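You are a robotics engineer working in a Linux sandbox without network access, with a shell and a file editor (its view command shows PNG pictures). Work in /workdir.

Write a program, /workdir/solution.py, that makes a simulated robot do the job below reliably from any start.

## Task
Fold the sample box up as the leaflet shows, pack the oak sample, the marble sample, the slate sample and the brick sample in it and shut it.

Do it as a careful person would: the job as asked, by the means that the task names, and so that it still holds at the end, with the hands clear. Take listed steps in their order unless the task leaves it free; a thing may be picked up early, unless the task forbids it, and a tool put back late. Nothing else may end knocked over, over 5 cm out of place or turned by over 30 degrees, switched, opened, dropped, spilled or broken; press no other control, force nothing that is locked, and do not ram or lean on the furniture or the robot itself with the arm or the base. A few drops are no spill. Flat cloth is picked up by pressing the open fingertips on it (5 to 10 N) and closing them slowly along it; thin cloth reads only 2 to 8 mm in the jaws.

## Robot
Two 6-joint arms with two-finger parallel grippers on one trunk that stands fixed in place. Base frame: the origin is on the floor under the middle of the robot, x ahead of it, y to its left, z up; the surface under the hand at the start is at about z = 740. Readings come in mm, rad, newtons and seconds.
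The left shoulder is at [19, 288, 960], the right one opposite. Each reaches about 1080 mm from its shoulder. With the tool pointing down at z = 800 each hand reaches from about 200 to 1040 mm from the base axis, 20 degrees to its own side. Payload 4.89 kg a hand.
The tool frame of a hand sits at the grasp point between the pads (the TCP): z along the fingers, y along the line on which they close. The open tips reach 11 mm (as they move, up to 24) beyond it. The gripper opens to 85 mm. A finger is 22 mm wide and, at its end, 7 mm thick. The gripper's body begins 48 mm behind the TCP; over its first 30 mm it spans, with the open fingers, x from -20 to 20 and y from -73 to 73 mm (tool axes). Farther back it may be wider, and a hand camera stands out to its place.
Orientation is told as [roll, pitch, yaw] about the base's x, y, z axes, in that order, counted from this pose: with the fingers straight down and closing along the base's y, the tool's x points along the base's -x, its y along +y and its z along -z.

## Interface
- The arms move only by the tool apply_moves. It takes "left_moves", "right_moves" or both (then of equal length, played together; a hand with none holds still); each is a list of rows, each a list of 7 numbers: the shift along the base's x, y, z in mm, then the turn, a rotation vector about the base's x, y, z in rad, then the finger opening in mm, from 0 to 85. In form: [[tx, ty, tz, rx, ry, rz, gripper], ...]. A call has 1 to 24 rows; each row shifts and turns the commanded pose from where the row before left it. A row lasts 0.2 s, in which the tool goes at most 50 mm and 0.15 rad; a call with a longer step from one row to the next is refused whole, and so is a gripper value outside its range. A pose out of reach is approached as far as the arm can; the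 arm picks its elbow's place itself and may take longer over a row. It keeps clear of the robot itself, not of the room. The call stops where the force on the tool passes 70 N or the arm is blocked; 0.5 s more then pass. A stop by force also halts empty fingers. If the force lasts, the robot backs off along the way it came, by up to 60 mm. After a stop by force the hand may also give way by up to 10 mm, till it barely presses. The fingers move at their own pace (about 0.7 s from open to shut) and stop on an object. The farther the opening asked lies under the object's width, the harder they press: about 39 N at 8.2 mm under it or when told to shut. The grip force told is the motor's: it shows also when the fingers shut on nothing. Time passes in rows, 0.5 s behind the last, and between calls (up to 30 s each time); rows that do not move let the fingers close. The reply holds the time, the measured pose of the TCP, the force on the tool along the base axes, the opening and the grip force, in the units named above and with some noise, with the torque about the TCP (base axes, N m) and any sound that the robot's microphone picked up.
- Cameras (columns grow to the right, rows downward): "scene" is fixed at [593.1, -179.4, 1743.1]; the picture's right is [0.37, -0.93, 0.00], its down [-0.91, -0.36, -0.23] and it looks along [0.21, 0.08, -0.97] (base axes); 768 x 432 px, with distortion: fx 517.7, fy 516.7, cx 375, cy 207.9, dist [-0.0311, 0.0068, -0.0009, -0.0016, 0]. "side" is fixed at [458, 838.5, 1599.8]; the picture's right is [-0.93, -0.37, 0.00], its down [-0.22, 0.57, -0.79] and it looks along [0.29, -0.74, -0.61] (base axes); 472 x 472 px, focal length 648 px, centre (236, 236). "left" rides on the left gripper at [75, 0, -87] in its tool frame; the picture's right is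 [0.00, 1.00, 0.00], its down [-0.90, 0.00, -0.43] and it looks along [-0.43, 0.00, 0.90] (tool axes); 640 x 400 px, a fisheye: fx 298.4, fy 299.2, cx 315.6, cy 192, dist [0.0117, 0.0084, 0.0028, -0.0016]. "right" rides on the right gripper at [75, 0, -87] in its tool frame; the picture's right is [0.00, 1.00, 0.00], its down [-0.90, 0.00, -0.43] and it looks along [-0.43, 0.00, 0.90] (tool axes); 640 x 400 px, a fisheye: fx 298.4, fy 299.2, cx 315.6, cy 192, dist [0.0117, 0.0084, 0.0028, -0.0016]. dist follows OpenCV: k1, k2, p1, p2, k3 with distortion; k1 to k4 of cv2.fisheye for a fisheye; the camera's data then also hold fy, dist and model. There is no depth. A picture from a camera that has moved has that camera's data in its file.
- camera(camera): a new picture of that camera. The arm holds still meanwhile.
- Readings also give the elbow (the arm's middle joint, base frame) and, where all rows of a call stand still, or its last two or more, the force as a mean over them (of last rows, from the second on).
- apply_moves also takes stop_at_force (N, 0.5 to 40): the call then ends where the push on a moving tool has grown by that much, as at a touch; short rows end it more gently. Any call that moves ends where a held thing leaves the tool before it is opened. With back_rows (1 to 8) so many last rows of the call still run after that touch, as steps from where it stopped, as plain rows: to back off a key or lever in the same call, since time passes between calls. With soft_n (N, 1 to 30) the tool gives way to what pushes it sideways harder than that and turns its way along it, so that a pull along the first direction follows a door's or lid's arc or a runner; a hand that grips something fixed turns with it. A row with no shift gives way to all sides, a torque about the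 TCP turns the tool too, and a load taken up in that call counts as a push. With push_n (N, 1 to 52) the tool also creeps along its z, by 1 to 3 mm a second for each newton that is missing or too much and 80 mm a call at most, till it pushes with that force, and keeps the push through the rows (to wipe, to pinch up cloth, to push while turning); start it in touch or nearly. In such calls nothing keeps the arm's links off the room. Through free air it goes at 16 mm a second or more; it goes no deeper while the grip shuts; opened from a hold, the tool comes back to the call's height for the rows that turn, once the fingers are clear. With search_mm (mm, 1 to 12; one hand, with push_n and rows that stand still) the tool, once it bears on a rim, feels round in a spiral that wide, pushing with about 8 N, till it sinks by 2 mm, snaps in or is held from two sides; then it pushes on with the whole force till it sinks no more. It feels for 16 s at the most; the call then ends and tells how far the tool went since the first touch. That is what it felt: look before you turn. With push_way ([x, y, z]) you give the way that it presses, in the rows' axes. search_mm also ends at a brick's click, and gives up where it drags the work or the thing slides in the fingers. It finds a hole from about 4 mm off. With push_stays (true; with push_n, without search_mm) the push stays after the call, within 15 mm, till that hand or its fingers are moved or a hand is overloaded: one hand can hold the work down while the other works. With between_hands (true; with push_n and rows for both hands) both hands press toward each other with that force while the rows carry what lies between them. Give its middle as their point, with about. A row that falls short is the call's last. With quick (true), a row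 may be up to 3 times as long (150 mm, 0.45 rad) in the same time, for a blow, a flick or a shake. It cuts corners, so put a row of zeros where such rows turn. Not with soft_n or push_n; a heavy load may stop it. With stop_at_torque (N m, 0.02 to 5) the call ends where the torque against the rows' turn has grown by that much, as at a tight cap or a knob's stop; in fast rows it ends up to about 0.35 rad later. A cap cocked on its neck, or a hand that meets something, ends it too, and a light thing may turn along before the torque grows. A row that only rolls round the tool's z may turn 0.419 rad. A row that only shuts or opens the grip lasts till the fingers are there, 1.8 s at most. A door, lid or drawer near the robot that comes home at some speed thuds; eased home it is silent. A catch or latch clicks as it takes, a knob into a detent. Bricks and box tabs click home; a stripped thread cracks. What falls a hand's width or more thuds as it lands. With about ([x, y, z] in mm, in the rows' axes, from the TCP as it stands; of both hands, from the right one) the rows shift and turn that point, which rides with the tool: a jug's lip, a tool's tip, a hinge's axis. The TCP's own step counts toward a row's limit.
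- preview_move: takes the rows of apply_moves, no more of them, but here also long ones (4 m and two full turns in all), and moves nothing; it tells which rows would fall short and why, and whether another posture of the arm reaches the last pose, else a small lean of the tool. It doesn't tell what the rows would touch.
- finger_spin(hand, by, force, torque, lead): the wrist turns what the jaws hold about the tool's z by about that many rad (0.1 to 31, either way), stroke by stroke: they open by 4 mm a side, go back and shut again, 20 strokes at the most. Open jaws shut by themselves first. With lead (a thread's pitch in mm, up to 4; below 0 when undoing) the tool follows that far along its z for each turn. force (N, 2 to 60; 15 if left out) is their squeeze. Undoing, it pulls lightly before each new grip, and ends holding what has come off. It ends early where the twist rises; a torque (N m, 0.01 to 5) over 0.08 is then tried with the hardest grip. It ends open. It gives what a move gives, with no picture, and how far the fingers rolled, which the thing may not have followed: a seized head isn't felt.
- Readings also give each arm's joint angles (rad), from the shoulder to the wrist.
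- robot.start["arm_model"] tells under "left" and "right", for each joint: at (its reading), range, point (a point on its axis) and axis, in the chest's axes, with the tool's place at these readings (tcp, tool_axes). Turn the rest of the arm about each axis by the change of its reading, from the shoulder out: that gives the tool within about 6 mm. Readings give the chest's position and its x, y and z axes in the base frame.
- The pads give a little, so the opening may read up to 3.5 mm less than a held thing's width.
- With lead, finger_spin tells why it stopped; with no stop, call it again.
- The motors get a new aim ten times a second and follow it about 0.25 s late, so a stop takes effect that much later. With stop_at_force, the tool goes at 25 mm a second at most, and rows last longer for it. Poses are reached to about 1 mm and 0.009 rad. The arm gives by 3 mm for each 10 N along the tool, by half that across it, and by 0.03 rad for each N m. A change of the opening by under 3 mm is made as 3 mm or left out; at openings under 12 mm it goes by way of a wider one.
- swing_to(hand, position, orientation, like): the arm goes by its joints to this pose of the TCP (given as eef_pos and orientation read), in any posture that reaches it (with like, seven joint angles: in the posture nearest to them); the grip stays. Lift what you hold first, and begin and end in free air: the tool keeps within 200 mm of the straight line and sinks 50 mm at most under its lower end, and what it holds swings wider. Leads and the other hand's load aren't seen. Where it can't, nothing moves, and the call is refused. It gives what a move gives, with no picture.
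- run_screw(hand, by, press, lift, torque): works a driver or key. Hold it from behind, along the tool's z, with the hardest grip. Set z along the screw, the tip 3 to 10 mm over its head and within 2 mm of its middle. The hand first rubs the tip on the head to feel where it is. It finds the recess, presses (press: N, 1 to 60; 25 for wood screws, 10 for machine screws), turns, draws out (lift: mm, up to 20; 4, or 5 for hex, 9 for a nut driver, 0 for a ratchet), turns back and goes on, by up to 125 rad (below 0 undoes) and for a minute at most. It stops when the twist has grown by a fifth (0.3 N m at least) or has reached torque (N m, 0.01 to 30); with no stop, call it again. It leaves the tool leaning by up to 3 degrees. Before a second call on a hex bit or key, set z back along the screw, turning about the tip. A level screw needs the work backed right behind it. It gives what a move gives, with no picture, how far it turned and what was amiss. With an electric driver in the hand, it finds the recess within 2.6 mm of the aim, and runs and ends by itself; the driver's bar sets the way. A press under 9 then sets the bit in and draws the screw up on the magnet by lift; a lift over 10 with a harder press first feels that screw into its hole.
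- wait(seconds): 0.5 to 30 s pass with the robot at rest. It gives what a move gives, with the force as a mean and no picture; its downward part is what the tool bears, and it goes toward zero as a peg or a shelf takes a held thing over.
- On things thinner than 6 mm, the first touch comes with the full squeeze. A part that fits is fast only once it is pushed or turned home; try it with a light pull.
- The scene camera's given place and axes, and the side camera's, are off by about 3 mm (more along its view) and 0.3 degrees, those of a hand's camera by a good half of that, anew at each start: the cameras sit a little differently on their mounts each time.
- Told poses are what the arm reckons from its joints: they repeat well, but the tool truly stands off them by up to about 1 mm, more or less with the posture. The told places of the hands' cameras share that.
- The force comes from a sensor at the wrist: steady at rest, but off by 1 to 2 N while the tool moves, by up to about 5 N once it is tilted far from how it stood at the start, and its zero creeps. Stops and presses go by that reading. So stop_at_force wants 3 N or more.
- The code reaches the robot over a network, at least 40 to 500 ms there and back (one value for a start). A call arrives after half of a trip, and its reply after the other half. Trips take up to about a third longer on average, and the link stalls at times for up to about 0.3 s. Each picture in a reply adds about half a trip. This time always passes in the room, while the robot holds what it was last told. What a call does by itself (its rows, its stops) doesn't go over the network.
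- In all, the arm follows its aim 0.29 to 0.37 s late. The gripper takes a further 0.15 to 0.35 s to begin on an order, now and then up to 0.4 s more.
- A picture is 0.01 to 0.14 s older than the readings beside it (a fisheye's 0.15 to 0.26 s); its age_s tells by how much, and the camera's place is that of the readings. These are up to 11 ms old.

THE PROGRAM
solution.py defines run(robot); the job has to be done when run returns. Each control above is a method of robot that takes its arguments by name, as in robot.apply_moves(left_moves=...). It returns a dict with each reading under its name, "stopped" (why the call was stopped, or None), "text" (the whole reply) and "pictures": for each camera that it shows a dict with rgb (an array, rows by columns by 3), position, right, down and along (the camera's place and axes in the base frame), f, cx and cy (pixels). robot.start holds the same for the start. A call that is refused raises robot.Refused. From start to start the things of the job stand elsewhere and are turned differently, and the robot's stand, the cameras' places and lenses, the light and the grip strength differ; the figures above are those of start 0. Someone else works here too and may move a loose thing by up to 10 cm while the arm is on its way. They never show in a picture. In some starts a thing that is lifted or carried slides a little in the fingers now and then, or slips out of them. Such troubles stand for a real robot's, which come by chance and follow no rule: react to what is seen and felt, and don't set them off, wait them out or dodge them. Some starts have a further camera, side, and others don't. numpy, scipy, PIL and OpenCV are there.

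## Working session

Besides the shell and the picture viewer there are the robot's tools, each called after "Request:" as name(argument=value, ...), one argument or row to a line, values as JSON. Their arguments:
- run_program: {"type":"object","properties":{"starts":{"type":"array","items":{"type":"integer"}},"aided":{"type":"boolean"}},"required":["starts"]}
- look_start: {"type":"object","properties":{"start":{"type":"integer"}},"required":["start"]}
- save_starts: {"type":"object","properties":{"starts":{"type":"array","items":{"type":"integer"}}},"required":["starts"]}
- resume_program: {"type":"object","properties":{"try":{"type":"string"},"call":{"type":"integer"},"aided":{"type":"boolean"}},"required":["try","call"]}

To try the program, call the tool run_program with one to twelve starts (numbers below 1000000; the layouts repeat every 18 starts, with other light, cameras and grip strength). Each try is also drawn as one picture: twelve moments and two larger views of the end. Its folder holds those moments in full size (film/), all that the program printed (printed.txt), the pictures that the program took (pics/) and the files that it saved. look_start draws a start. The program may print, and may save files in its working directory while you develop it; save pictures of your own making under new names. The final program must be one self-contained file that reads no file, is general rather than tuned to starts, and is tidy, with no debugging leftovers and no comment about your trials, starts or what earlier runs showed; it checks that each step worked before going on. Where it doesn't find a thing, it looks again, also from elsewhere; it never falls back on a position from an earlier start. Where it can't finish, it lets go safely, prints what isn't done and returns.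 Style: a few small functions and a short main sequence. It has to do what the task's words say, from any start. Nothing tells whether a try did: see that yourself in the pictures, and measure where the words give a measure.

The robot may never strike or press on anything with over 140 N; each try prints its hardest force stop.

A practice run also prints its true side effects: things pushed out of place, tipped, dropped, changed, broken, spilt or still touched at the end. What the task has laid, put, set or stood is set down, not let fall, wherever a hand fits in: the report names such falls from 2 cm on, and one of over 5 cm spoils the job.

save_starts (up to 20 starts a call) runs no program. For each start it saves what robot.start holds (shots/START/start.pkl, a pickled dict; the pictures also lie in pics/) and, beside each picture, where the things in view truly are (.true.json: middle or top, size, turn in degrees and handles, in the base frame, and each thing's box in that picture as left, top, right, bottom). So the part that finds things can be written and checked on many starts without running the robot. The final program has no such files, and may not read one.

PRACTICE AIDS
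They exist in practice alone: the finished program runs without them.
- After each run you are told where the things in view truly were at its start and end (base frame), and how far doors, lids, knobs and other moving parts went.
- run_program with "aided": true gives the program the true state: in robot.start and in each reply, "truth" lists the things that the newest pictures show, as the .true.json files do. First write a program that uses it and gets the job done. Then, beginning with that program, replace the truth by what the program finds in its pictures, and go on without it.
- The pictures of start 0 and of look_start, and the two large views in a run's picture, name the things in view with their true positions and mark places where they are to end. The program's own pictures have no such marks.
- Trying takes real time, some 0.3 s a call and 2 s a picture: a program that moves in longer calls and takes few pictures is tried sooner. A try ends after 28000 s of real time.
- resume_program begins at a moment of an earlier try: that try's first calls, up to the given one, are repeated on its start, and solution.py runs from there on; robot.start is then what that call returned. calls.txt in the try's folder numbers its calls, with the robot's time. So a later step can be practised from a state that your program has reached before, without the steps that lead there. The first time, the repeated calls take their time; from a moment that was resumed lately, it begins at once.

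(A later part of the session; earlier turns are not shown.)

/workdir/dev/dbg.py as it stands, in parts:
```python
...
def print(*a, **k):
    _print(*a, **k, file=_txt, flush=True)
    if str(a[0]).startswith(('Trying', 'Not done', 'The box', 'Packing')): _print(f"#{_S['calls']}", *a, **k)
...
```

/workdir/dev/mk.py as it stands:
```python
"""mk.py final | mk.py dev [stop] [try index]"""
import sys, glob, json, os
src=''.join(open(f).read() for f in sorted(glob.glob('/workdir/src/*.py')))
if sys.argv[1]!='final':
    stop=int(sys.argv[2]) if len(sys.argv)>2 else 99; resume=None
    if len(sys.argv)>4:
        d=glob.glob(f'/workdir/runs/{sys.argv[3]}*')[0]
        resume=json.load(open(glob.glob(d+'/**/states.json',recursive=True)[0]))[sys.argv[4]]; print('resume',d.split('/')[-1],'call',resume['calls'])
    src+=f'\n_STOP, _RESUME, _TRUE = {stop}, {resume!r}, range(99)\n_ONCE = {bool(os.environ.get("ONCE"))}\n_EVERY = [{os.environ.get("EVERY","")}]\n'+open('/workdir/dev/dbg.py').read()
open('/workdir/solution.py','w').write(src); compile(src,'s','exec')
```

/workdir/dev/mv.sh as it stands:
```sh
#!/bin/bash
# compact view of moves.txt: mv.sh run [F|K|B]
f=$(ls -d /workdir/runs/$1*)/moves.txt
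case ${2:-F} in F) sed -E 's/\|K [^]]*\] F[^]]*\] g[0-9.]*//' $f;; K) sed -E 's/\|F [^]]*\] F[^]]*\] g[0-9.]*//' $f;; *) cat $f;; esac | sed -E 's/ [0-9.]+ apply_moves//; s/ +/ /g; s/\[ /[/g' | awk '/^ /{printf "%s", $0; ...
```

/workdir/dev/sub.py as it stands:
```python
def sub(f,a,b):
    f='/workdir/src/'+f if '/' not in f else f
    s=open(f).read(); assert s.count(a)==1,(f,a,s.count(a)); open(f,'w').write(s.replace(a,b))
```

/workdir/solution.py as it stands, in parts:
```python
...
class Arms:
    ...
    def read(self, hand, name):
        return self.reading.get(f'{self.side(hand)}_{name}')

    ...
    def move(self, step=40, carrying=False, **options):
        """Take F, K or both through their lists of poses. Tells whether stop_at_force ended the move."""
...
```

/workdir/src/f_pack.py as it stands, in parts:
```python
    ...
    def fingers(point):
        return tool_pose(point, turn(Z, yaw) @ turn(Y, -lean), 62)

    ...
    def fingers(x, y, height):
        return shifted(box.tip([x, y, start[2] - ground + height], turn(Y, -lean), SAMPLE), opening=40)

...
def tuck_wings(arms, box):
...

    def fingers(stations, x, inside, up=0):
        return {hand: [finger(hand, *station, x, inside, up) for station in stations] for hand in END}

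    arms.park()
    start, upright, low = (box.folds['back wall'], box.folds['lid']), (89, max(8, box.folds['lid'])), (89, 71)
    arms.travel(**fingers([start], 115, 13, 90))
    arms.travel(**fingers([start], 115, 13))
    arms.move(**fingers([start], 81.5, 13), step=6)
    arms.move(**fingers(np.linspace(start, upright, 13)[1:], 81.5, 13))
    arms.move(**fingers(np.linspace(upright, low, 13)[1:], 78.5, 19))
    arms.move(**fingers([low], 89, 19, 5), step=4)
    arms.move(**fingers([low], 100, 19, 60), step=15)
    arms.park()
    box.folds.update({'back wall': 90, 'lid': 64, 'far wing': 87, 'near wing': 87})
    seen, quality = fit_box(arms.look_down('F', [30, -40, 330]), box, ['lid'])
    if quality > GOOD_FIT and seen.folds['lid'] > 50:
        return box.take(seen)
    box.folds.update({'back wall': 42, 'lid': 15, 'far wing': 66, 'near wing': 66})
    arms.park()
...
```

```bash
cd /workdir; dev/mv.sh 055 B | sed -n '/^\[21\]/,/^\[22\]/p' | tail -n +5| cut -c1-230; cat runs/055*/log.txt | cut -c1-200
```

```text
300 |F [-127.7 219.4 115.9] F[0. -0.3 1. ] g26.0 |K [127.2 202.1 116.9] F[-0.5 0.7 2.1] g0.0  bw41 Lwg66 flap64 Rfe90 Rwg66
303 |F [-95.8 219.7 116.1] F[-5.7 -0. 0.3] g25.6 |K [94.8 201.3 117.4] F[4.4 -0.2 0.3] g0.0  bw40 Lwg88 flap64 Rfe90 Rwg89
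306 |F [-84.2 80.8 163. ] F[-4.2 0.5 0.7] g26.4 |K [94.5 58.6 162. ] F[4.1 0.9 0.9] g0.0  bw90 Lwg85 lid6 flap64 Rfe90 Rwg91
309 |F [-81.5 -15.1 69.6] F[-4.3 -1. 4.5] g27.2 |K [91.5 -37.1 68.1] F[2.2 0.8 1.3] g0.0  Lfe90 Lwg92 lid70 flap64 Rfe90 Rwg103 top94
312 |F [-90.5 -15.3 73.3] F[-0.1 -0. 0.3] g26.0 |K [101.2 -37.4 72.2] F[-2.2 1.3 1.9] g0.0 ['stopped in row 3 (right hand): the held thing left the tool; the commanded po Lfe90 Lwg87 lid68 flap64 Rfe90 Rwg87
315 |F [-90.4 -15.1 73.1] F[0.1 -0.4 2.1] g26.0 |K [101.1 -37.5 72. ] F[-2. 1.4 1.7] g0.0  Lfe90 Lwg87 lid68 flap64 Rfe90 Rwg87
318 |F [-100.9 -15.2 127.8] F[0.1 -0.2 0.3] g26.0 |K [111.1 -37.8 127.4] F[-1.6 1.4 1.7] g0.0  Lfe90 Lwg87 lid68 flap64 Rfe90 Rwg87 top94
321 |F [-101.2 -15.6 209.2] F[0.3 0.3 -0.4] g26.0 |K [111.2 -37.7 127.4] F[-1.6 1.7 1.5] g0.0  fw89 in85 Lwg87 lid68 flap64 Rfe90 Rwg87 top94
324 |F [-100.9 -15.4 208.9] F[0.2 0.4 -0.7] g26.0 |K [111.5 -37.7 215.2] F[-1.7 1.5 1.5] g0.0  Lfe90 Lwg87 lid68 flap64 Rfe90 Rwg87 top94
327 |F [-207.3 -353.9 269.8] F[-0.6 -0.1 -0.4] g0.0 |K [-212.3 505.9 270. ] F[-0.4 -0.1 0.1] g0.0  fw89 in85 Lfe90 Lwg87 flap64 top94
330 |F [87.9 -40.5 208.5] F[0.1 -0.4 0.2] g0.0 |K [-211.9 506. 270. ] F[-0.6 0.4 0.2] g0.0  fw89 in85 Lwg87 lid68 flap64 Rfe90 Rwg87 top94
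[22] tuck the flap in
[21] tuck the wings in #290 t643
   !! 312 ['stopped in row 3 (right hand): the held thing left the tool; the commanded pose is now the measured one']
   fit#333 q0.99 [636.7 -81.5   1.4]  err [-2.  -0.8  0.4] lid68
     true [638.7 -80.7   1. ] fw89 in85 Lwg87 lid68 flap64 Rbe90 Rfe90 Rwg87 Rs90 top94
[22] tuck the flap in #334 t677
   fit#346 q0.99 [636.8 -81.9   1.1]  err [-1.8  0.5  0.2]
   fit#348 q0.97 [636.8 -81.9   1.1]  err [-1.8  0.5  0.2] lid90
     true [638.6 -82.4   0.9] fw89 in85 Lfe90 Lwg87 Ls90 lid90 flap90 Rwg87 Rs90 top94
[23] push the box onto the table #349 t706
   fit#355 q0.97 [722.1 -80.7   0.9]  err [-1.9  0.3 -0.1]
     true [724. -81.   1.] Lfe90
The box is folded, packed and shut.
```

```bash
cd /workdir; python3 - <<'E'
import sys; sys.path.insert(0,'dev')
from sub import sub
sub('/workdir/dev/mk.py', '''    src+=f'\\n_STOP''', '''    if resume and os.environ.get('OFF'):
        o=[float(v) for v in os.environ['OFF'].split(',')]; resume['origin']=[resume['origin'][0]+o[0],resume['origin'][1]+o[1],resume['origin'][2]]
    src+=f'\\n_STOP''')
sub('/workdir/dev/mk.py', '''open('/workdir/solution.py','w')''', '''    if os.environ.get('EXTRA'): src+=open(os.environ['EXTRA']).read()
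open('/workdir/solution.py','w')''')
sub('f_pack.py', '''    arms.move(**fingers([start], 81.5, 13), step=6)
    arms.move(**fingers(np.linspace(start, upright, 13)[1:], 81.5, 13))
    arms.move(**fingers(np.linspace(upright, low, 13)[1:], 78.5, 19))
''','''    arms.move(**fingers([start], 80.5, 13), step=6)
    arms.move(**fingers(np.linspace(start, upright, 13)[1:], 80.5, 13))
    arms.move(**fingers(np.linspace(upright, low, 13)[1:], 77.5, 19))
''')
E
OFF=-2,0 ONCE=1 EVERY=21 python3 dev/mk.py dev 22 054_start40013 21
```

```text
resume 054_start40013 call 290
```

Request:
resume_program(
  try="054_start40013",
  call=290,
  aided=true,
)

```text
start 40013: the program ran to its end; ended at 676 s after 41 calls; force stops 0; side effects: none; picture: runs/056_start40013/film.png
truly, at the start (base frame, mm): sample box middle [738.0, -109.0, 741.0], turned 11.0 degrees; oak sample middle [958.0, -16.0, 753.0], turned -87.0 degrees; sample box inside top [737.0, -107.0, 743.0], turned 11.0 degrees; marble sample middle [958.0, -95.0, 753.0], turned -94.0 degrees; slate sample middle [958.0, -174.0, 753.0], turned -92.0 degrees; brick sample middle [958.0, -253.0, 753.0], turned -85.0 degrees; sample box lid flap middle [674.0, 204.0, 741.0], turned to 0.0 degrees (shut 90.0, open 0.0); sample box left lid wing middle [599.0, 88.0, 741.0], turned to 0.0 degrees (shut 90.0, open 0.0); sample box lid middle [694.0, 104.0, 741.0], turned to 0.0 degrees (shut 90.0, open 0.0); sample box left front ear middle [656.0, -240.0, 741.0], turned to 0.0 degrees (shut 90.0, open 0.0); sample box right lid wing middle [789.0, 126.0, 741.0], turned to 0.0 degrees (shut 90.0, open 0.0); sample box left back ear middle [612.0, -21.0, 741.0], turned to 0.0 degrees (shut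 90.0, open 0.0); sample box back wall middle [716.0, 1.0, 741.0], turned to -0.0 degrees (shut 90.0, open 0.0); sample box left side middle [634.0, -130.0, 741.0], turned to 0.0 degrees (shut 90.0, open 0.0); sample box right back ear middle [819.0, 21.0, 741.0], turned to 0.0 degrees (shut 90.0, open 0.0); sample box inner wall middle [769.0, -262.0, 741.0], turned to 0.0 degrees (shut 90.0, open 0.0)
truly, at the end (base frame, mm): sample box middle [637.0, -79.0, 741.0], turned 1.0 degrees; oak sample middle [669.0, -111.0, 751.0], turned -88.0 degrees; marble sample middle [665.0, -44.0, 751.0], turned -88.0 degrees; slate sample middle [607.0, -112.0, 751.0], turned -88.0 degrees; sample box lid flap middle [639.0, -161.0, 833.0], turned to 64.3 degrees (shut 90.0, open 0.0); sample box right lid wing middle [720.0, -75.0, 799.0], turned to 86.9 degrees (shut 90.0, open 0.0); sample box lid middle [637.0, -69.0, 812.0], turned to 68.2 degrees (shut 90.0, open 0.0); sample box right side middle [724.0, -77.0, 761.0], turned to 89.7 degrees (shut 90.0, open 0.0); sample box wall top middle [639.0, -168.0, 780.0], turned to 93.7 degrees (shut 90.0, open 0.0); sample box front wall middle [640.0, -171.0, 761.0], turned to 89.3 degrees (shut 90.0, open 0.0); sample box right back ear middle [699.0, 10.0, 761.0], turned to 90.0 degrees (shut 90.0, open 0.0); sample box left lid wing middle [554.0, -79.0, 799.0], turned to 86.9 degrees (shut 90.0, open 0.0); sample box back wall middle [635.0, 12.0, 761.0], turned to 90.6 degrees (shut 90.0, open 0.0); sample box left side middle [551.0, -82.0, 761.0], turned to 89.7 degrees (shut 90.0, open 0.0); sample box left back ear middle [571.0, 7.0, 761.0], turned to 90.0 degrees (shut 90.0, open 0.0); sample tray middle [958.0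, -135.0, 745.0], turned -90.0 degrees
truly, parts that move: sample box lid flap turns from 90 (shut) to 0 (open) degrees: 0 at the start, 0 to 64.3 on the way, 64.3 at the end; sample box left lid wing turns from 90 (shut) to 0 (open) degrees: 0 at the start, 0 to 93.5 on the way, 86.9 at the end; sample box lid turns from 90 (shut) to 0 (open) degrees: 0 at the start, -0.2 to 69.7 on the way, 68.2 at the end; sample box left front ear turns from 90 (shut) to 0 (open) degrees: 0 at the start, 0 to 0 on the way, 0 at the end; sample box right lid wing turns from 90 (shut) to 0 (open) degrees: 0 at the start, 0 to 107.7 on the way, 86.9 at the end; sample box left back ear turns from 90 (shut) to 0 (open) degrees: 0 at the start, 0 to 90 on the way, 90 at the end; sample box back wall turns from 90 (shut) to 0 (open) degrees: -0 at the start, -0 to 90.6 on the way, 90.6 at the end; sample box left side turns from 90 (shut) to 0 (open) degrees: 0 at the start, 0 to 89.7 on the way, 89.7 at the end
#331 The box is folded, packed and shut.
```

```bash
cd /workdir; dev/mv.sh 056 B | sed -n '/^\[21\]/,/^\[22\]/p' | sed -n 6,10p| cut -c1-230; cat runs/056*/log.txt | cut -c1-200; OFF=6,0 ONCE=1 EVERY=21 python3 dev/mk.py dev 22 054_start40013 21
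```

```text
303 |F [-94.6 220.1 116.2] F[-6. 0.6 1. ] g25.6 |K [93.7 202. 116.5] F[5. -0.2 0.4] g0.0  bw41 Lwg91 flap64 Rwg94 top94
306 |F [-83.6 81.2 163. ] F[-4.2 0.3 1.6] g26.4 |K [93.5 58.5 161.6] F[3.9 1.3 1.1] g0.0  bw90 Lwg86 lid6 flap64 Rwg94 top94
309 |F [-80.7 -15.2 69. ] F[-5.3 -0.1 4.2] g27.2 |K [90.1 -36.4 67.3] F[2.6 1. 2.6] g0.0  in85 Lwg93 lid70 flap64 Rwg107 top94
312 |F [-90.7 -15.2 72.7] F[0.1 0.1 0. ] g26.0 |K [100.1 -37.1 70.8] F[-1.5 1.6 2.2] g0.0  in85 Lwg87 lid68 flap64 Rwg87 top94
315 |F [-101.3 -14.5 128.5] F[0.2 0. 0.2] g26.0 |K [111.5 -37. 126.6] F[-2.2 1.3 2. ] g0.0  in85 Lwg87 lid68 flap64 Rwg87 top94
[21] tuck the wings in #290 t643
   fit#330 q0.99 [634.7 -80.4   1.2]  err [-2.5 -1.  -0.2] lid66
     true [637.2 -79.4   1.4] bw91 fw89 Lbe90 Lwg87 Ls90 lid68 flap64 Rbe90 Rwg87 Rs90 top94
The box is folded, packed and shut.
resume 054_start40013 call 290
```

Request:
resume_program(
  try="054_start40013",
  call=290,
  aided=true,
)

```text
start 40013: the program ran to its end; ended at 677 s after 44 calls; force stops 0; side effects: none; picture: runs/057_start40013/film.png
truly, at the start (base frame, mm): sample box middle [738.0, -109.0, 741.0], turned 11.0 degrees; oak sample middle [958.0, -16.0, 753.0], turned -87.0 degrees; sample box inside top [737.0, -107.0, 743.0], turned 11.0 degrees; marble sample middle [958.0, -95.0, 753.0], turned -94.0 degrees; slate sample middle [958.0, -174.0, 753.0], turned -92.0 degrees; brick sample middle [958.0, -253.0, 753.0], turned -85.0 degrees; sample box lid flap middle [674.0, 204.0, 741.0], turned to 0.0 degrees (shut 90.0, open 0.0); sample box left lid wing middle [599.0, 88.0, 741.0], turned to 0.0 degrees (shut 90.0, open 0.0); sample box lid middle [694.0, 104.0, 741.0],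 turned to 0.0 degrees (shut 90.0, open 0.0); sample box left front ear middle [656.0, -240.0, 741.0], turned to 0.0 degrees (shut 90.0, open 0.0); sample box right lid wing middle [789.0, 126.0, 741.0], turned to 0.0 degrees (shut 90.0, open 0.0); sample box left back ear middle [612.0, -21.0, 741.0], turned to 0.0 degrees (shut 90.0, open 0.0); sample box back wall middle [716.0, 1.0, 741.0], turned to -0.0 degrees (shut 90.0, open 0.0); sample box left side middle [634.0, -130.0, 741.0], turned to 0.0 degrees (shut 90.0, open 0.0); sample box right back ear middle [819.0, 21.0, 741.0], turned to 0.0 degrees (shut 90.0, open 0.0); sample box inner wall middle [769.0, -262.0, 741.0], turned to 0.0 degrees (shut 90.0, open 0.0)
truly, at the end (base frame, mm): sample box middle [644.0, -80.0, 741.0], turned 0.0 degrees; oak sample middle [674.0, -112.0, 751.0], turned -90.0 degrees; marble sample middle [672.0, -45.0, 751.0], turned -90.0 degrees; slate sample middle [613.0, -111.0, 751.0], turned -90.0 degrees; sample box lid flap middle [644.0, -162.0, 830.0], turned to 64.3 degrees (shut 90.0, open 0.0); sample box right lid wing middle [727.0, -78.0, 798.0], turned to 86.9 degrees (shut 90.0, open 0.0); sample box lid middle [644.0, -70.0, 811.0], turned to 69.4 degrees (shut 90.0, open 0.0); sample box right side middle [730.0, -80.0, 761.0], turned to 89.7 degrees (shut 90.0, open 0.0); sample box wall top middle [644.0, -169.0, 780.0], turned to 93.7 degrees (shut 90.0, open 0.0); sample box front wall middle [644.0, -172.0, 761.0], turned to 89.3 degrees (shut 90.0, open 0.0); sample box right back ear middle [708.0, 8.0, 761.0], turned to 89.6 degrees (shut 90.0, open 0.0); sample box left lid wing middle [561.0, -77.0, 798.0], turned to 86.9 degrees (shut 90.0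, open 0.0); sample box back wall middle [644.0, 11.0, 761.0], turned to 90.1 degrees (shut 90.0, open 0.0); sample box left side middle [557.0, -80.0, 761.0], turned to 89.7 degrees (shut 90.0, open 0.0); sample box left back ear middle [580.0, 8.0, 761.0], turned to 89.6 degrees (shut 90.0, open 0.0); sample tray middle [958.0, -135.0, 745.0], turned -90.0 degrees
truly, parts that move: sample box lid flap turns from 90 (shut) to 0 (open) degrees: 0 at the start, 0 to 64.3 on the way, 64.3 at the end; sample box left lid wing turns from 90 (shut) to 0 (open) degrees: 0 at the start, 0 to 102.8 on the way, 86.9 at the end; sample box lid turns from 90 (shut) to 0 (open) degrees: 0 at the start, -0.1 to 70.7 on the way, 69.4 at the end; sample box left front ear turns from 90 (shut) to 0 (open) degrees: 0 at the start, 0 to 0 on the way, 0 at the end; sample box right lid wing turns from 90 (shut) to 0 (open) degrees: 0 at the start, 0 to 100.3 on the way, 86.9 at the end; sample box left back ear turns from 90 (shut) to 0 (open) degrees: 0 at the start, 0 to 89.6 on the way, 89.6 at the end; sample box back wall turns from 90 (shut) to 0 (open) degrees: -0 at the start, -0 to 90.1 on the way, 90.1 at the end; sample box left side turns from 90 (shut) to 0 (open) degrees: 0 at the start, 0 to 89.7 on the way, 89.7 at the end
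#334 The box is folded, packed and shut.
```

```bash
cd /workdir; dev/mv.sh 057 B | sed -n '/^\[21\]/,/^\[22\]/p' | sed -n 6,10p| cut -c1-230; cat runs/057*/log.txt | cut -c1-200
```

```text
303 |F [-94.8 219.5 115.9] F[-5.6 -0. 2.1] g26.0 |K [93.9 202.4 117.9] F[5.2 1. 0.7] g0.0  bw41 Lwg93 flap64 Rwg90 top94
306 |F [-84. 81.3 162.5] F[-4.1 0.7 0.5] g26.4 |K [93. 59.6 162.8] F[4.1 0.9 0.7] g0.0  bw90 Lwg92 lid6 flap64 Rwg89 top94
309 |F [-81. -15. 69.5] F[-5.4 -1.6 4.9] g28.0 |K [90. -36.4 68. ] F[2.4 2.1 2. ] g0.0  in85 Lwg103 lid71 flap64 Rwg100 top94
312 |F [-91.1 -15.3 73.5] F[0.1 0.3 -0.2] g26.0 |K [100.5 -36.9 71.5] F[-2.3 1.5 2.1] g0.0 ['stopped in row 4 (right hand): the held thing left the tool; the commanded po in85 Lwg87 lid69 flap64 Rwg87 top94
315 |F [-89.9 -14.9 72.5] F[0.3 0. 0.3] g26.0 |K [100.4 -37.2 72.6] F[-1.8 1.4 2.1] g0.0  in85 Lwg87 lid69 flap64 Rwg87 top94
[21] tuck the wings in #290 t643
   !! 312 ['stopped in row 4 (right hand): the held thing left the tool; the commanded pose is now the measured one']
   fit#333 q0.98 [641.6 -81.    0.2]  err [-2.2 -0.8  0.2] lid69
     true [643.8 -80.2   0. ] bw90 fw89 Lbe90 Lwg87 Ls90 lid69 flap64 Rbe90 Rwg87 Rs90 top94
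The box is folded, packed and shut.
```

```bash
cd /workdir; python3 dev/mk.py dev; python3 -c "
print([(n, n%18) for n in (123455,234568,345680,456786,567895,678909,789012,890121,901235,111124)])"
```

```text
[(123455, 11), (234568, 10), (345680, 8), (456786, 0), (567895, 13), (678909, 3), (789012, 0), (890121, 3), (901235, 11), (111124, 10)]
```

Request:
run_program(
  starts=[123456,234567,345680,456791,567895,678915,789026,901237],
)

```text
start 123456: the program ran to its end; ended at 787 s after 325 calls; force stops 0; side effects: none; picture: runs/058_start123456/film.png
truly, at the start (base frame, mm): sample box middle [776.0, -40.0, 741.0], turned 16.0 degrees; oak sample middle [1008.0, 133.0, 753.0], turned -87.0 degrees; sample box inside top [776.0, -38.0, 743.0], turned 16.0 degrees; marble sample middle [1008.0, 54.0, 753.0], turned -94.0 degrees; slate sample middle [1008.0, -25.0, 753.0], turned -92.0 degrees; brick sample middle [1008.0, -104.0, 753.0], turned -85.0 degrees; sample box lid flap middle [687.0, 266.0, 741.0], turned to 0.0 degrees (shut 90.0, open 0.0); sample box lid middle [715.0, 169.0, 741.0], turned to -0.0 degrees (shut 90.0, open 0.0); sample box right lid wing middle [808.0, 199.0, 741.0], turned to 0.0 degrees (shut 90.0, open 0.0); sample box left lid wing middle [622.0, 144.0, 741.0], turned to 0.0 degrees (shut 90.0, open 0.0); sample box left front ear middle [706.0, -177.0, 741.0], turned to 0.0 degrees (shut 90.0, open 0.0); sample box left side middle [674.0, -69.0, 741.0], turned to 0.0 degrees (shut 90.0, open 0.0); sample box back wall middle [745.0, 67.0, 741.0], turned to -0.0 degrees (shut 90.0, open 0.0); sample box right back ear middle [847.0, 96.0, 741.0], turned to 0.0 degrees (shut 90.0,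 open 0.0); sample box left back ear middle [644.0, 37.0, 741.0], turned to 0.0 degrees (shut 90.0, open 0.0); sample box front wall middle [807.0, -146.0, 741.0], turned to -0.0 degrees (shut 90.0, open 0.0)
truly, at the end (base frame, mm): sample box middle [778.0, -80.0, 741.0], turned 1.0 degrees; oak sample middle [810.0, -112.0, 751.0], turned -90.0 degrees; sample box inside top [778.0, -79.0, 743.0], turned 1.0 degrees; marble sample middle [743.0, -44.0, 751.0], turned -90.0 degrees; slate sample middle [749.0, -111.0, 751.0], turned -89.0 degrees; brick sample middle [812.0, -45.0, 751.0], turned -90.0 degrees
truly, parts that move: sample box lid flap turns from 90 (shut) to 0 (open) degrees: 0 at the start, -0.1 to 111.1 on the way, 89 at the end; sample box lid turns from 90 (shut) to 0 (open) degrees: -0 at the start, -2.5 to 90.9 on the way, 90.9 at the end; sample box right lid wing turns from 90 (shut) to 0 (open) degrees: 0 at the start, 0 to 114.5 on the way, 87 at the end; sample box left lid wing turns from 90 (shut) to 0 (open) degrees: 0 at the start, -0.4 to 114.4 on the way, 87 at the end; sample box left front ear turns from 90 (shut) to 0 (open) degrees: 0 at the start, -47 to 151.9 on the way, 89.5 at the end; sample box left side turns from 90 (shut) to 0 (open) degrees: 0 at the start, -0.8 to 150.9 on the way, 89.2 at the end; sample box back wall turns from 90 (shut) to 0 (open) degrees: -0 at the start, -0 to 90.6 on the way, 89.2 at the end; sample box right back ear turns from 90 (shut) to 0 (open) degrees: 0 at the start, -24.4 to 153.1 on the way, 89.4 at the end
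#325 The box is folded, packed and shut.

start 234567: the program ran to its end; ended at 853 s after 360 calls; force stops 0; side effects: none; picture: runs/058_start234567/film.png
truly, at the start (base frame, mm): sample box middle [784.0, -67.0, 741.0], turned 24.0 degrees; oak sample middle [1008.0, 134.0, 753.0], turned -87.0 degrees; sample box inside top [783.0, -65.0, 743.0], turned 24.0 degrees; marble sample middle [1008.0, 55.0, 753.0], turned -94.0 degrees; slate sample middle [1008.0, -24.0, 753.0], turned -92.0 degrees; brick sample middle [1008.0, -103.0, 753.0], turned -85.0 degrees; sample box left front ear middle [733.0, -212.0, 741.0], turned to 0.0 degrees (shut 90.0, open 0.0); sample box lid flap middle [655.0, 225.0, 741.0], turned to 0.0 degrees (shut 90.0, open 0.0); sample box inner wall middle [848.0, -210.0, 741.0], turned to 0.0 degrees (shut 90.0, open 0.0); sample box left lid wing middle [606.0, 95.0, 741.0], turned to 0.0 degrees (shut 90.0, open 0.0); sample box wall top middle [839.0, -189.0, 741.0], turned to -0.0 degrees (shut 90.0, open 0.0); sample box lid middle [696.0, 132.0, 741.0], turned to -0.0 degrees (shut 90.0, open 0.0); sample box front wall middle [829.0, -168.0, 741.0], turned to -0.0 degrees (shut 90.0, open 0.0); sample box left side middle [687.0, -110.0, 741.0], turned to 0.0 degrees (shut 90.0, open 0.0); sample box right lid wing middle [783.0, 174.0, 741.0], turned to 0.0 degrees (shut 90.0, open 0.0); sample box left back ear middle [643.0, -9.0, 741.0], turned to 0.0 degrees (shut 90.0, open 0.0)
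truly, at the end (base frame, mm): sample box middle [776.0, -68.0, 741.0], turned 5.0 degrees; oak sample middle [811.0, -97.0, 751.0], turned -84.0 degrees; sample box inside top [776.0, -67.0, 743.0], turned 5.0 degrees; marble sample middle [743.0, -36.0, 751.0], turned -86.0 degrees; slate sample middle [739.0, -103.0, 751.0], turned -85.0 degrees; brick sample middle [804.0, -32.0, 751.0], turned -85.0 degrees
truly, parts that move: sample box left front ear turns from 90 (shut) to 0 (open) degrees: 0 at the start, -44.5 to 152.6 on the way, 89.5 at the end; sample box lid flap turns from 90 (shut) to 0 (open) degrees: 0 at the start, 0 to 111 on the way, 89.8 at the end; sample box inner wall turns from 90 (shut) to 0 (open) degrees: 0 at the start, 0 to 110.1 on the way, 87.7 at the end; sample box left lid wing turns from 90 (shut) to 0 (open) degrees: 0 at the start, -0.1 to 113.7 on the way, 87 at the end; sample box wall top turns from 90 (shut) to 0 (open) degrees: -0 at the start, -0 to 97.9 on the way, 91.3 at the end; sample box lid turns from 90 (shut) to 0 (open) degrees: -0 at the start, -2.5 to 90.2 on the way, 90.2 at the end; sample box front wall turns from 90 (shut) to 0 (open) degrees: -0 at the start, -0 to 92.2 on the way, 89.2 at the end; sample box left side turns from 90 (shut) to 0 (open) degrees: 0 at the start, 0 to 150.3 on the way, 89.5 at the end
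#213 Packing the oak sample: something is in the way
#270 Packing the slate sample: stopped in row 6 (right hand): the held thing left the tool; the commanded pose is now the measured one
#360 The box is folded, packed and shut.

start 345680: the program ran to its end; ended at 807 s after 332 calls; force stops 0; side effects: none; picture: runs/058_start345680/film.png
truly, at the start (base frame, mm): sample box middle [757.0, -14.0, 741.0], turned 20.0 degrees; oak sample middle [948.0, 86.0, 753.0], turned -85.0 degrees; sample box inside top [757.0, -12.0, 743.0], turned 20.0 degrees; marble sample middle [950.0, 7.0, 753.0], turned -92.0 degrees; slate sample middle [953.0, -72.0, 753.0], turned -90.0 degrees; brick sample middle [955.0, -151.0, 753.0], turned -83.0 degrees; sample box left lid wing middle [591.0, 159.0, 741.0], turned to 0.0 degrees (shut 90.0, open 0.0); sample box left back ear middle [620.0, 53.0, 741.0], turned to 0.0 degrees (shut 90.0, open 0.0); sample box left front ear middle [696.0, -156.0, 741.0], turned to 0.0 degrees (shut 90.0, open 0.0); sample box lid middle [683.0, 190.0, 741.0], turned to -0.0 degrees (shut 90.0, open 0.0); sample box lid flap middle [648.0, 285.0, 741.0], turned to 0.0 degrees (shut 90.0, open 0.0); sample box inner wall middle [811.0, -161.0, 741.0], turned to 0.0 degrees (shut 90.0, open 0.0); sample box back wall middle [719.0, 90.0, 741.0], turned to -0.0 degrees (shut 90.0, open 0.0); sample box wall top middle [803.0, -140.0, 741.0], turned to 0.0 degrees (shut 90.0, open 0.0); sample box front wall middle [795.0, -119.0, 741.0], turned to -0.0 degrees (shut 90.0, open 0.0); sample box left side middle [657.0, -50.0, 741.0], turned to 0.0 degrees (shut 90.0, open 0.0)
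truly, at the end (base frame, mm): sample box middle [724.0, -78.0, 741.0], turned 1.0 degrees; oak sample middle [756.0, -109.0, 751.0], turned -88.0 degrees; sample box inside top [724.0, -76.0, 743.0], turned 1.0 degrees; marble sample middle [753.0, -43.0, 751.0], turned -89.0 degrees; slate sample middle [693.0, -111.0, 751.0], turned -88.0 degrees; brick sample middle [691.0, -44.0, 751.0], turned -89.0 degrees; sample box left front ear middle [663.0, -167.0, 761.0], turned to 89.5 degrees (shut 90.0, open 0.0)
truly, parts that move: sample box left lid wing turns from 90 (shut) to 0 (open) degrees: 0 at the start, -0.3 to 114.2 on the way, 87.1 at the end; sample box left back ear turns from 90 (shut) to 0 (open) degrees: 0 at the start, -48.6 to 154.1 on the way, 89.5 at the end; sample box left front ear turns from 90 (shut) to 0 (open) degrees: 0 at the start, -48.6 to 153.5 on the way, 89.5 at the end; sample box lid turns from 90 (shut) to 0 (open) degrees: -0 at the start, -2.7 to 90.4 on the way, 90.4 at the end; sample box lid flap turns from 90 (shut) to 0 (open) degrees: 0 at the start, 0 to 112 on the way, 89.5 at the end; sample box inner wall turns from 90 (shut) to 0 (open) degrees: 0 at the start, 0 to 118.6 on the way, 88.4 at the end; sample box back wall turns from 90 (shut) to 0 (open) degrees: -0 at the start, -0 to 90.6 on the way, 89.4 at the end; sample box wall top turns from 90 (shut) to 0 (open) degrees: 0 at the start, 0 to 97 on the way, 90.6 at the end
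#332 The box is folded, packed and shut.

start 456791: the program ran to its end; ended at 746 s after 333 calls; force stops 0; side effects: none; picture: runs/058_start456791/film.png
truly, at the start (base frame, mm): sample box middle [747.0, 24.0, 741.0], turned 18.0 degrees; oak sample middle [949.0, 164.0, 753.0], turned -87.0 degrees; sample box inside top [747.0, 25.0, 743.0], turned 18.0 degrees; marble sample middle [949.0, 85.0, 753.0], turned -94.0 degrees; slate sample middle [949.0, 6.0, 753.0], turned -92.0 degrees; brick sample middle [949.0, -73.0, 753.0], turned -85.0 degrees; sample box left front ear middle [680.0, -116.0, 741.0], turned to 0.0 degrees (shut 90.0, open 0.0); sample box inner wall middle [795.0, -126.0, 741.0], turned to 0.0 degrees (shut 90.0, open 0.0); sample box lid flap middle [651.0, 328.0, 741.0], turned to 0.0 degrees (shut 90.0, open 0.0); sample box wall top middle [788.0, -104.0, 741.0], turned to 0.0 degrees (shut 90.0, open 0.0); sample box lid middle [682.0, 231.0, 741.0], turned to -0.0 degrees (shut 90.0, open 0.0); sample box front wall middle [781.0, -82.0, 741.0], turned to -0.0 degrees (shut 90.0, open 0.0); sample box right lid wing middle [773.0, 263.0, 741.0], turned to 0.0 degrees (shut 90.0, open 0.0); sample box left lid wing middle [588.0, 204.0, 741.0], turned to 0.0 degrees (shut 90.0, open 0.0); sample box back wall middle [714.0, 130.0, 741.0], turned to -0.0 degrees (shut 90.0, open 0.0); sample box left side middle [646.0, -8.0, 741.0], turned to 0.0 degrees (shut 90.0, open 0.0)
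truly, at the end (base frame, mm): sample box middle [726.0, -81.0, 741.0], turned 1.0 degrees; oak sample middle [757.0, -112.0, 751.0], turned -89.0 degrees; sample box inside top [726.0, -79.0, 743.0], turned 1.0 degrees; marble sample middle [754.0, -46.0, 751.0], turned -89.0 degrees; slate sample middle [695.0, -113.0, 751.0], turned -89.0 degrees; brick sample middle [694.0, -46.0, 751.0], turned -89.0 degrees; sample box left front ear middle [664.0, -170.0, 761.0], turned to 89.5 degrees (shut 90.0, open 0.0)
truly, parts that move: sample box left front ear turns from 90 (shut) to 0 (open) degrees: 0 at the start, -44.1 to 153 on the way, 89.5 at the end; sample box inner wall turns from 90 (shut) to 0 (open) degrees: 0 at the start, 0 to 109.7 on the way, 87.2 at the end; sample box lid flap turns from 90 (shut) to 0 (open) degrees: 0 at the start, 0 to 111.6 on the way, 89.8 at the end; sample box wall top turns from 90 (shut) to 0 (open) degrees: 0 at the start, 0 to 98.1 on the way, 91.7 at the end; sample box lid turns from 90 (shut) to 0 (open) degrees: -0 at the start, -2.5 to 90.2 on the way, 90.2 at the end; sample box front wall turns from 90 (shut) to 0 (open) degrees: -0 at the start, -0 to 92 on the way, 89.2 at the end; sample box right lid wing turns from 90 (shut) to 0 (open) degrees: 0 at the start, 0 to 114.2 on the way, 87 at the end; sample box left lid wing turns from 90 (shut) to 0 (open) degrees: 0 at the start, -0.3 to 113.9 on the way, 87 at the end
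#333 The box is folded, packed and shut.

start 567895: the program ran to its end; ended at 733 s after 325 calls; force stops 0; side effects: none; picture: runs/058_start567895/film.png
truly, at the start (base frame, mm): sample box middle [796.0, -90.0, 741.0], turned 15.0 degrees; oak sample middle [1008.0, 33.0, 753.0], turned -87.0 degrees; sample box inside top [796.0, -88.0, 743.0], turned 15.0 degrees; marble sample middle [1008.0, -46.0, 753.0], turned -94.0 degrees; slate sample middle [1008.0, -125.0, 753.0], turned -92.0 degrees; brick sample middle [1008.0, -204.0, 753.0], turned -85.0 degrees; sample box left front ear middle [724.0, -226.0, 741.0], turned to 0.0 degrees (shut 90.0, open 0.0); sample box left side middle [694.0, -118.0, 741.0], turned to 0.0 degrees (shut 90.0, open 0.0); sample box left back ear middle [665.0, -11.0, 741.0], turned to 0.0 degrees (shut 90.0, open 0.0); sample box lid flap middle [712.0, 218.0, 741.0], turned to 0.0 degrees (shut 90.0, open 0.0); sample box left lid wing middle [645.0, 97.0, 741.0], turned to 0.0 degrees (shut 90.0, open 0.0); sample box front wall middle [826.0, -197.0, 741.0], turned to -0.0 degrees (shut 90.0, open 0.0); sample box wall top middle [832.0, -219.0, 741.0], turned to 0.0 degrees (shut 90.0, open 0.0); sample box inner wall middle [838.0, -241.0, 741.0], turned to 0.0 degrees (shut 90.0, open 0.0); sample box lid middle [739.0, 120.0, 741.0], turned to -0.0 degrees (shut 90.0, open 0.0); sample box back wall middle [767.0, 18.0, 741.0], turned to -0.0 degrees (shut 90.0, open 0.0)
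truly, at the end (base frame, mm): sample box middle [777.0, -81.0, 741.0], turned 2.0 degrees; oak sample middle [744.0, -46.0, 751.0], turned -89.0 degrees; sample box inside top [777.0, -79.0, 743.0], turned 2.0 degrees; marble sample middle [748.0, -112.0, 751.0], turned -89.0 degrees; slate sample middle [811.0, -111.0, 751.0], turned -88.0 degrees; brick sample middle [808.0, -45.0, 751.0], turned -88.0 degrees
truly, parts that move: sample box left front ear turns from 90 (shut) to 0 (open) degrees: 0 at the start, -49.1 to 149.8 on the way, 89.5 at the end; sample box left side turns from 90 (shut) to 0 (open) degrees: 0 at the start, -0.1 to 151.5 on the way, 89.7 at the end; sample box left back ear turns from 90 (shut) to 0 (open) degrees: 0 at the start, -49.1 to 156.4 on the way, 89.4 at the end; sample box lid flap turns from 90 (shut) to 0 (open) degrees: 0 at the start, 0 to 111.4 on the way, 88.9 at the end; sample box left lid wing turns from 90 (shut) to 0 (open) degrees: 0 at the start, -0.2 to 114.3 on the way, 87.1 at the end; sample box front wall turns from 90 (shut) to 0 (open) degrees: -0 at the start, -0 to 91.4 on the way, 89.2 at the end; sample box wall top turns from 90 (shut) to 0 (open) degrees: 0 at the start, 0 to 97.9 on the way, 89.2 at the end; sample box inner wall turns from 90 (shut) to 0 (open) degrees: 0 at the start, 0 to 117.4 on the way, 89.8 at the end
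#325 The box is folded, packed and shut.

start 678915: the program ran to its end; ended at 809 s after 325 calls; force stops 0; side effects: none; picture: runs/058_start678915/film.png
truly, at the start (base frame, mm): sample box middle [784.0, -67.0, 741.0], turned 24.0 degrees; oak sample middle [1008.0, 133.0, 753.0], turned -87.0 degrees; sample box inside top [783.0, -65.0, 743.0], turned 24.0 degrees; marble sample middle [1008.0, 54.0, 753.0], turned -94.0 degrees; slate sample middle [1008.0, -25.0, 753.0], turned -92.0 degrees; brick sample middle [1008.0, -104.0, 753.0], turned -85.0 degrees; sample box lid flap middle [655.0, 224.0, 741.0], turned to 0.0 degrees (shut 90.0, open 0.0); sample box lid middle [696.0, 132.0, 741.0], turned to -0.0 degrees (shut 90.0, open 0.0); sample box left lid wing middle [606.0, 95.0, 741.0], turned to 0.0 degrees (shut 90.0, open 0.0); sample box right lid wing middle [783.0, 173.0, 741.0], turned to 0.0 degrees (shut 90.0, open 0.0); sample box left side middle [687.0, -110.0, 741.0], turned to 0.0 degrees (shut 90.0, open 0.0); sample box left front ear middle [733.0, -213.0, 741.0], turned to 0.0 degrees (shut 90.0, open 0.0); sample box back wall middle [739.0, 35.0, 741.0], turned to -0.0 degrees (shut 90.0, open 0.0); sample box left back ear middle [643.0, -9.0, 741.0], turned to 0.0 degrees (shut 90.0, open 0.0); sample box right back ear middle [836.0, 77.0, 741.0], turned to 0.0 degrees (shut 90.0, open 0.0); sample box front wall middle [829.0, -169.0, 741.0], turned to -0.0 degrees (shut 90.0, open 0.0)
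truly, at the end (base frame, mm): sample box middle [777.0, -73.0, 741.0], turned 3.0 degrees; oak sample middle [810.0, -101.0, 751.0], turned -86.0 degrees; sample box inside top [777.0, -71.0, 743.0], turned 3.0 degrees; marble sample middle [743.0, -38.0, 751.0], turned -87.0 degrees; slate sample middle [748.0, -105.0, 751.0], turned -87.0 degrees; brick sample middle [806.0, -34.0, 751.0], turned -87.0 degrees
truly, parts that move: sample box lid flap turns from 90 (shut) to 0 (open) degrees: 0 at the start, 0 to 111.1 on the way, 89.2 at the end; sample box lid turns from 90 (shut) to 0 (open) degrees: -0 at the start, -2.5 to 90.6 on the way, 90.6 at the end; sample box left lid wing turns from 90 (shut) to 0 (open) degrees: 0 at the start, -0.1 to 114 on the way, 87 at the end; sample box right lid wing turns from 90 (shut) to 0 (open) degrees: 0 at the start, 0 to 114.4 on the way, 87 at the end; sample box left side turns from 90 (shut) to 0 (open) degrees: 0 at the start, -0.1 to 150.1 on the way, 89.5 at the end; sample box left front ear turns from 90 (shut) to 0 (open) degrees: 0 at the start, -44.1 to 152.3 on the way, 89.5 at the end; sample box back wall turns from 90 (shut) to 0 (open) degrees: -0 at the start, -0 to 90.6 on the way, 89.2 at the end; sample box left back ear turns from 90 (shut) to 0 (open) degrees: 0 at the start, -44.1 to 153.8 on the way, 89.4 at the end
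#325 The box is folded, packed and shut.

start 789026: the program ran to its end; ended at 737 s after 333 calls; force stops 0; side effects: none; picture: runs/058_start789026/film.png
truly, at the start (base frame, mm): sample box middle [736.0, -139.0, 741.0], turned -175.0 degrees; oak sample middle [958.0, 83.0, 753.0], turned -87.0 degrees; sample box inside top [736.0, -140.0, 743.0], turned -175.0 degrees; marble sample middle [958.0, 4.0, 753.0], turned -94.0 degrees; slate sample middle [958.0, -75.0, 753.0], turned -92.0 degrees; brick sample middle [958.0, -154.0, 753.0], turned -85.0 degrees; sample box lid middle [754.0, -355.0, 741.0], turned to 0.0 degrees (shut 90.0, open 0.0); sample box right lid wing middle [658.0, -366.0, 741.0], turned to 0.0 degrees (shut 90.0, open 0.0); sample box lid flap middle [763.0, -456.0, 741.0], turned to 0.0 degrees (shut 90.0, open 0.0); sample box back wall middle [745.0, -249.0, 741.0], turned to -0.0 degrees (shut 90.0, open 0.0); sample box right back ear middle [640.0, -258.0, 741.0], turned to 0.0 degrees (shut 90.0, open 0.0); sample box left lid wing middle [851.0, -350.0, 741.0], turned to 0.0 degrees (shut 90.0, open 0.0); sample box inner wall middle [723.0, 18.0, 741.0], turned to 0.0 degrees (shut 90.0, open 0.0); sample box wall top middle [725.0, -5.0, 741.0], turned to 0.0 degrees (shut 90.0, open 0.0); sample box left back ear middle [851.0, -240.0, 741.0], turned to 0.0 degrees (shut 90.0, open 0.0); sample box front wall middle [727.0, -28.0, 741.0], turned to -0.0 degrees (shut 90.0, open 0.0)
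truly, at the end (base frame, mm): sample box middle [725.0, 76.0, 741.0], turned 178.0 degrees; sample box inside top [725.0, 75.0, 743.0], turned 178.0 degrees; marble sample middle [692.0, 42.0, 751.0], turned -92.0 degrees; slate sample middle [757.0, 40.0, 751.0], turned -92.0 degrees; brick sample middle [697.0, 108.0, 751.0], turned -91.0 degrees; sample box right front ear middle [665.0, 167.0, 761.0], turned to 89.5 degrees (shut 90.0, open 0.0)
truly, parts that move: sample box lid turns from 90 (shut) to 0 (open) degrees: 0 at the start, -2.6 to 91 on the way, 91 at the end; sample box right lid wing turns from 90 (shut) to 0 (open) degrees: 0 at the start, -0.3 to 114 on the way, 87 at the end; sample box lid flap turns from 90 (shut) to 0 (open) degrees: 0 at the start, 0 to 111.8 on the way, 88.8 at the end; sample box back wall turns from 90 (shut) to 0 (open) degrees: -0 at the start, -0 to 90.6 on the way, 89 at the end; sample box right back ear turns from 90 (shut) to 0 (open) degrees: 0 at the start, -49.3 to 154.3 on the way, 89.4 at the end; sample box left lid wing turns from 90 (shut) to 0 (open) degrees: 0 at the start, 0 to 114.8 on the way, 87 at the end; sample box inner wall turns from 90 (shut) to 0 (open) degrees: 0 at the start, 0 to 119.1 on the way, 90 at the end; sample box wall top turns from 90 (shut) to 0 (open) degrees: 0 at the start, 0 to 97.1 on the way, 89 at the end
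#333 The box is folded, packed and shut.

start 901237: the program ran to its end; ended at 743 s after 324 calls; force stops 0; side effects: none; picture: runs/058_start901237/film.png
truly, at the start (base frame, mm): sample box middle [796.0, -89.0, 741.0], turned 15.0 degrees; oak sample middle [1008.0, 34.0, 753.0], turned -87.0 degrees; sample box inside top [796.0, -88.0, 743.0], turned 15.0 degrees; marble sample middle [1008.0, -45.0, 753.0], turned -94.0 degrees; slate sample middle [1008.0, -124.0, 753.0], turned -92.0 degrees; brick sample middle [1008.0, -203.0, 753.0], turned -85.0 degrees; sample box left front ear middle [724.0, -226.0, 741.0], turned to 0.0 degrees (shut 90.0, open 0.0); sample box inner wall middle [838.0, -240.0, 741.0], turned to 0.0 degrees (shut 90.0, open 0.0); sample box left lid wing middle [644.0, 97.0, 741.0], turned to 0.0 degrees (shut 90.0, open 0.0); sample box wall top middle [832.0, -219.0, 741.0], turned to 0.0 degrees (shut 90.0, open 0.0); sample box front wall middle [826.0, -197.0, 741.0], turned to -0.0 degrees (shut 90.0, open 0.0); sample box lid flap middle [712.0, 218.0, 741.0], turned to 0.0 degrees (shut 90.0, open 0.0); sample box lid middle [739.0, 120.0, 741.0], turned to -0.0 degrees (shut 90.0, open 0.0); sample box left side middle [694.0, -117.0, 741.0], turned to 0.0 degrees (shut 90.0, open 0.0); sample box left back ear middle [665.0, -11.0, 741.0], turned to 0.0 degrees (shut 90.0, open 0.0); sample box right front ear middle [928.0, -170.0, 741.0], turned to 0.0 degrees (shut 90.0, open 0.0)
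truly, at the end (base frame, mm): sample box middle [777.0, -78.0, 741.0], turned 2.0 degrees; oak sample middle [745.0, -43.0, 751.0], turned -88.0 degrees; sample box inside top [777.0, -77.0, 743.0], turned 2.0 degrees; marble sample middle [746.0, -110.0, 751.0], turned -89.0 degrees; slate sample middle [811.0, -108.0, 751.0], turned -89.0 degrees; brick sample middle [809.0, -42.0, 751.0], turned -88.0 degrees
truly, parts that move: sample box left front ear turns from 90 (shut) to 0 (open) degrees: 0 at the start, -44.8 to 152 on the way, 89.5 at the end; sample box inner wall turns from 90 (shut) to 0 (open) degrees: 0 at the start, 0 to 118.5 on the way, 90.3 at the end; sample box left lid wing turns from 90 (shut) to 0 (open) degrees: 0 at the start, -0.1 to 114 on the way, 87.1 at the end; sample box wall top turns from 90 (shut) to 0 (open) degrees: 0 at the start, 0 to 97.7 on the way, 88.6 at the end; sample box front wall turns from 90 (shut) to 0 (open) degrees: -0 at the start, -0 to 91.6 on the way, 89.2 at the end; sample box lid flap turns from 90 (shut) to 0 (open) degrees: 0 at the start, 0 to 111.5 on the way, 88.6 at the end; sample box lid turns from 90 (shut) to 0 (open) degrees: -0 at the start, -3 to 91.2 on the way, 91.2 at the end; sample box left side turns from 90 (shut) to 0 (open) degrees: 0 at the start, 0 to 150.4 on the way, 89.6 at the end
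#324 The box is folded, packed and shut.
```

```bash
cd /workdir; sed -n '/^\[16\]/,/^\[20\]/p' runs/058_start234567/log.txt | grep -v "fit q" | cut -c1-130; dev/mv.sh 058_start234567 K | sed -n '/^\[16\]/,/^\[17\]/p' | sed -n 7,30p | cut -c1-100;  dev/mv.sh 058_start234567 F | sed -n '/^\[18\]/,/^\[19\]/p' | sed -n 4,30p | cut -c1-100
```

```text
[16] pack the oak sample #194 t485
   fit#197 q0.98 [690.4 -75.8  -0.2]  bw1
   oak#199 0.57 [1007.   134.6] 3
   oak#201 0.66 [1003.6  134. ] 3
   oak#203 0.64 [1003.2  133.5] 3
Packing the oak sample: something is in the way
   fit#217 q0.98 [700.  -75.1   2.7]  bw2
   oak#219 0.60 [1007.   134.6] 3
   oak#221 0.64 [1004.5  135. ] 3
   oak#223 0.65 [1004.1  134.6] 3
   fit#234 q0.98 [700.1 -75.    2.7]  bw2
   oak#236 0.47 [ 731.  -102.2] 3
[17] pack the marble sample #236 t580
   fit#238 q0.98 [700.  -75.1   2.6]  bw2
   marble#240 0.80 [1006.6   55.9] -9
   marble#242 0.67 [1004.1   55.6] -3
   marble#244 0.60 [1004.7   55.2] -3
   fit#255 q0.98 [700.  -75.2   2.6]  bw2
   marble#257 0.80 [667.6 -39.4] 3
[18] pack the slate sample #257 t624
   fit#259 q0.98 [700.2 -75.    2.7]  bw2
   slate#261 0.41 [1006.9  -20.8] -3
   slate#263 0.47 [1005.4  -23.1] -3
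   slate#265 0.52 [1005.   -22.6] -1
   !! 270 ['stopped in row 6 (right hand): the held thing left the tool; the commanded pose is now the measured one']
Packing the slate sample: stopped in row 6 (right hand): the held thing left the tool; the commanded pose is now the measured one
   fit#274 q0.98 [700.1 -75.1   2.6]  bw2
   slate#276 0.37 [994.  -19.3] 3
   slate#278 0.32 [996.5 -22.8] -1
   slate#280 0.23 [998.1 -22.2] -1
   fit#291 q0.98 [700.1 -75.2   2.7]  bw2
   slate#293 0.52 [ 659.1 -106. ] 3
[19] pack the brick sample #293 t696
   fit#295 q0.98 [700.1 -75.1   2.7]  bw2
   brick#297 0.46 [1004.8 -102.1] 9
   brick#299 0.58 [1005.4 -102.5] 5
   brick#301 0.55 [1004.9 -102. ] 5
   fit#312 q0.98 [699.8 -75.    2.7]  bw2
   brick#314 0.46 [727.6 -36.3] 3
[20] raise the lid #314 t739
204 |K [312.1 210.7 32.5] F[-1.9 -2.4 1.7] g62.8 
205 |K [312.2 211.1 9.4] F[-1.7 -2. 1.6] g62.8 
206 |K [312.2 210.9 13.2] F[-1.8 -2.3 0.9] g62.4 
207 |K [313.6 211.1 11.6] F[-1.8 -2.4 0.8] g48.0 
208 |K [30.5 -30.6 57.5] F[-1.2 -2.7 1. ] g48.0 
209 |K [30.9 -31.5 20.1] F[-1.5 -2.5 0.9] g48.0 
210 |K [314.1 211.7 56.7] F[-1.7 -2.1 0.5] g48.0 
211 |K [314.2 211.7 21.7] F[-1.8 -2.2 1.4] g48.0 
212 |K [313.5 211.7 22.7] F[-1.7 -2.2 1.2] g54.0 
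213 |K [313.1 211.5 121.6] F[-1.6 -2.5 0.3] g54.0 
214 |K [291.5 209.9 167.7] F[-1.9 -2.5 1.3] g54.0 
215 |K [291.5 209.7 212.2] F[-1.8 -2.6 0.6] g54.0 
216 |K [-262.4 504.4 270.4] F[0.7 -0.7 -0.5] g0.0 
218 |K [-246.1 516.7 270.4] F[0.9 -0.8 -0.5] g0.0 
220 |K [291.1 196.3 130.8] F[-1.8 -2. 0.5] g61.9 
222 |K [289. 196.6 91.2] F[-1.7 -2.1 1.1] g61.9 
224 |K [313.7 195.8 31.4] F[-1.8 -2.1 0.7] g61.9 
225 |K [313.7 194.9 9.4] F[-1.6 -2.4 1.2] g61.9 
226 |K [313.1 195.8 13. ] F[-1.4 -2.1 1.1] g61.9 
227 |K [314.9 195.2 11.6] F[-2. -2.2 0.8] g48.0 
228 |K [30. -30. 57.3] F[-1.4 -2.2 0.3] g48.0 
229 |K [30.8 -30. 12.8] F[-1.9 -2.5 1.3] g48.0 
230 |K [30.3 -30. 13.8] F[-1.7 -2.2 1.1] g54.0 
231 |K [30.2 -29.8 113.5] F[-1.7 -2.7 0.7] g54.0 
262 |F [283.4 41.2 129.8] F[1.6 -1.3 1. ] g61.9 
264 |F [282.1 38.8 91.3] F[2. -1.1 0.9] g61.9 
266 |F [306.7 38. 34.6] F[1.6 -1.7 1.4] g61.9 
267 |F [306.5 38.3 11.9] F[2.3 -1.1 2.3] g61.9 
268 |F [306.7 38.4 16.3] F[1.8 -1. 0.8] g61.9 
269 |F [308.5 38.4 14.5] F[2.4 -1.3 1.4] g48.0 
270 |F [240.4 38.3 57.7] F[1.9 -1.4 1. ] g39.6 ['stopped in row 6 (right hand): the held thing left 
271 |F [208.8 38.9 132.6] F[1.3 -1.1 0.7] g39.6 
272 |F [209.2 38.4 212.3] F[1.9 -0.9 1.1] g39.6 
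273 |F [-286.9 -341.2 269.4] F[-0.1 -0.5 -0.6] g0.0 
275 |F [-287. -342. 270.] F[-0.3 -0.7 0.1] g0.0 
277 |F [269.7 43.2 131.1] F[1.4 -1.5 1.2] g61.9 
279 |F [273.8 39.9 90.8] F[1.4 -1.5 0.8] g61.9 
281 |F [300.3 39.5 33.1] F[1.7 -0.9 1. ] g61.9 
282 |F [300.5 39.4 11.3] F[1. -1.4 1.4] g61.9 
283 |F [300.3 39.4 15.1] F[1.6 -0.7 1.2] g61.9 
284 |F [302.2 39.3 14. ] F[2.1 -1.2 3.5] g48.0 
285 |F [-30.9 -31.5 58.7] F[1.5 -1. 0.2] g48.0 
286 |F [-30.3 -31.1 11.8] F[1.9 -1.2 1.4] g48.0 
287 |F [-31.9 -31.4 12.9] F[1.6 -1.2 0.8] g54.4 
288 |F [-31.5 -31.1 112.3] F[0.9 -1.1 1. ] g54.4 
289 |F [-32.1 -31.5 213.4] F[1.7 -1.7 0.9] g54.4 
290 |F [-286.5 -342.5 270.7] F[-0.2 -0.5 0. ] g0.0 
292 |F [-286.9 -342.2 270.8] F[-0.5 -0.4 -0.2] g0.0 
[19] pack the brick sample
```

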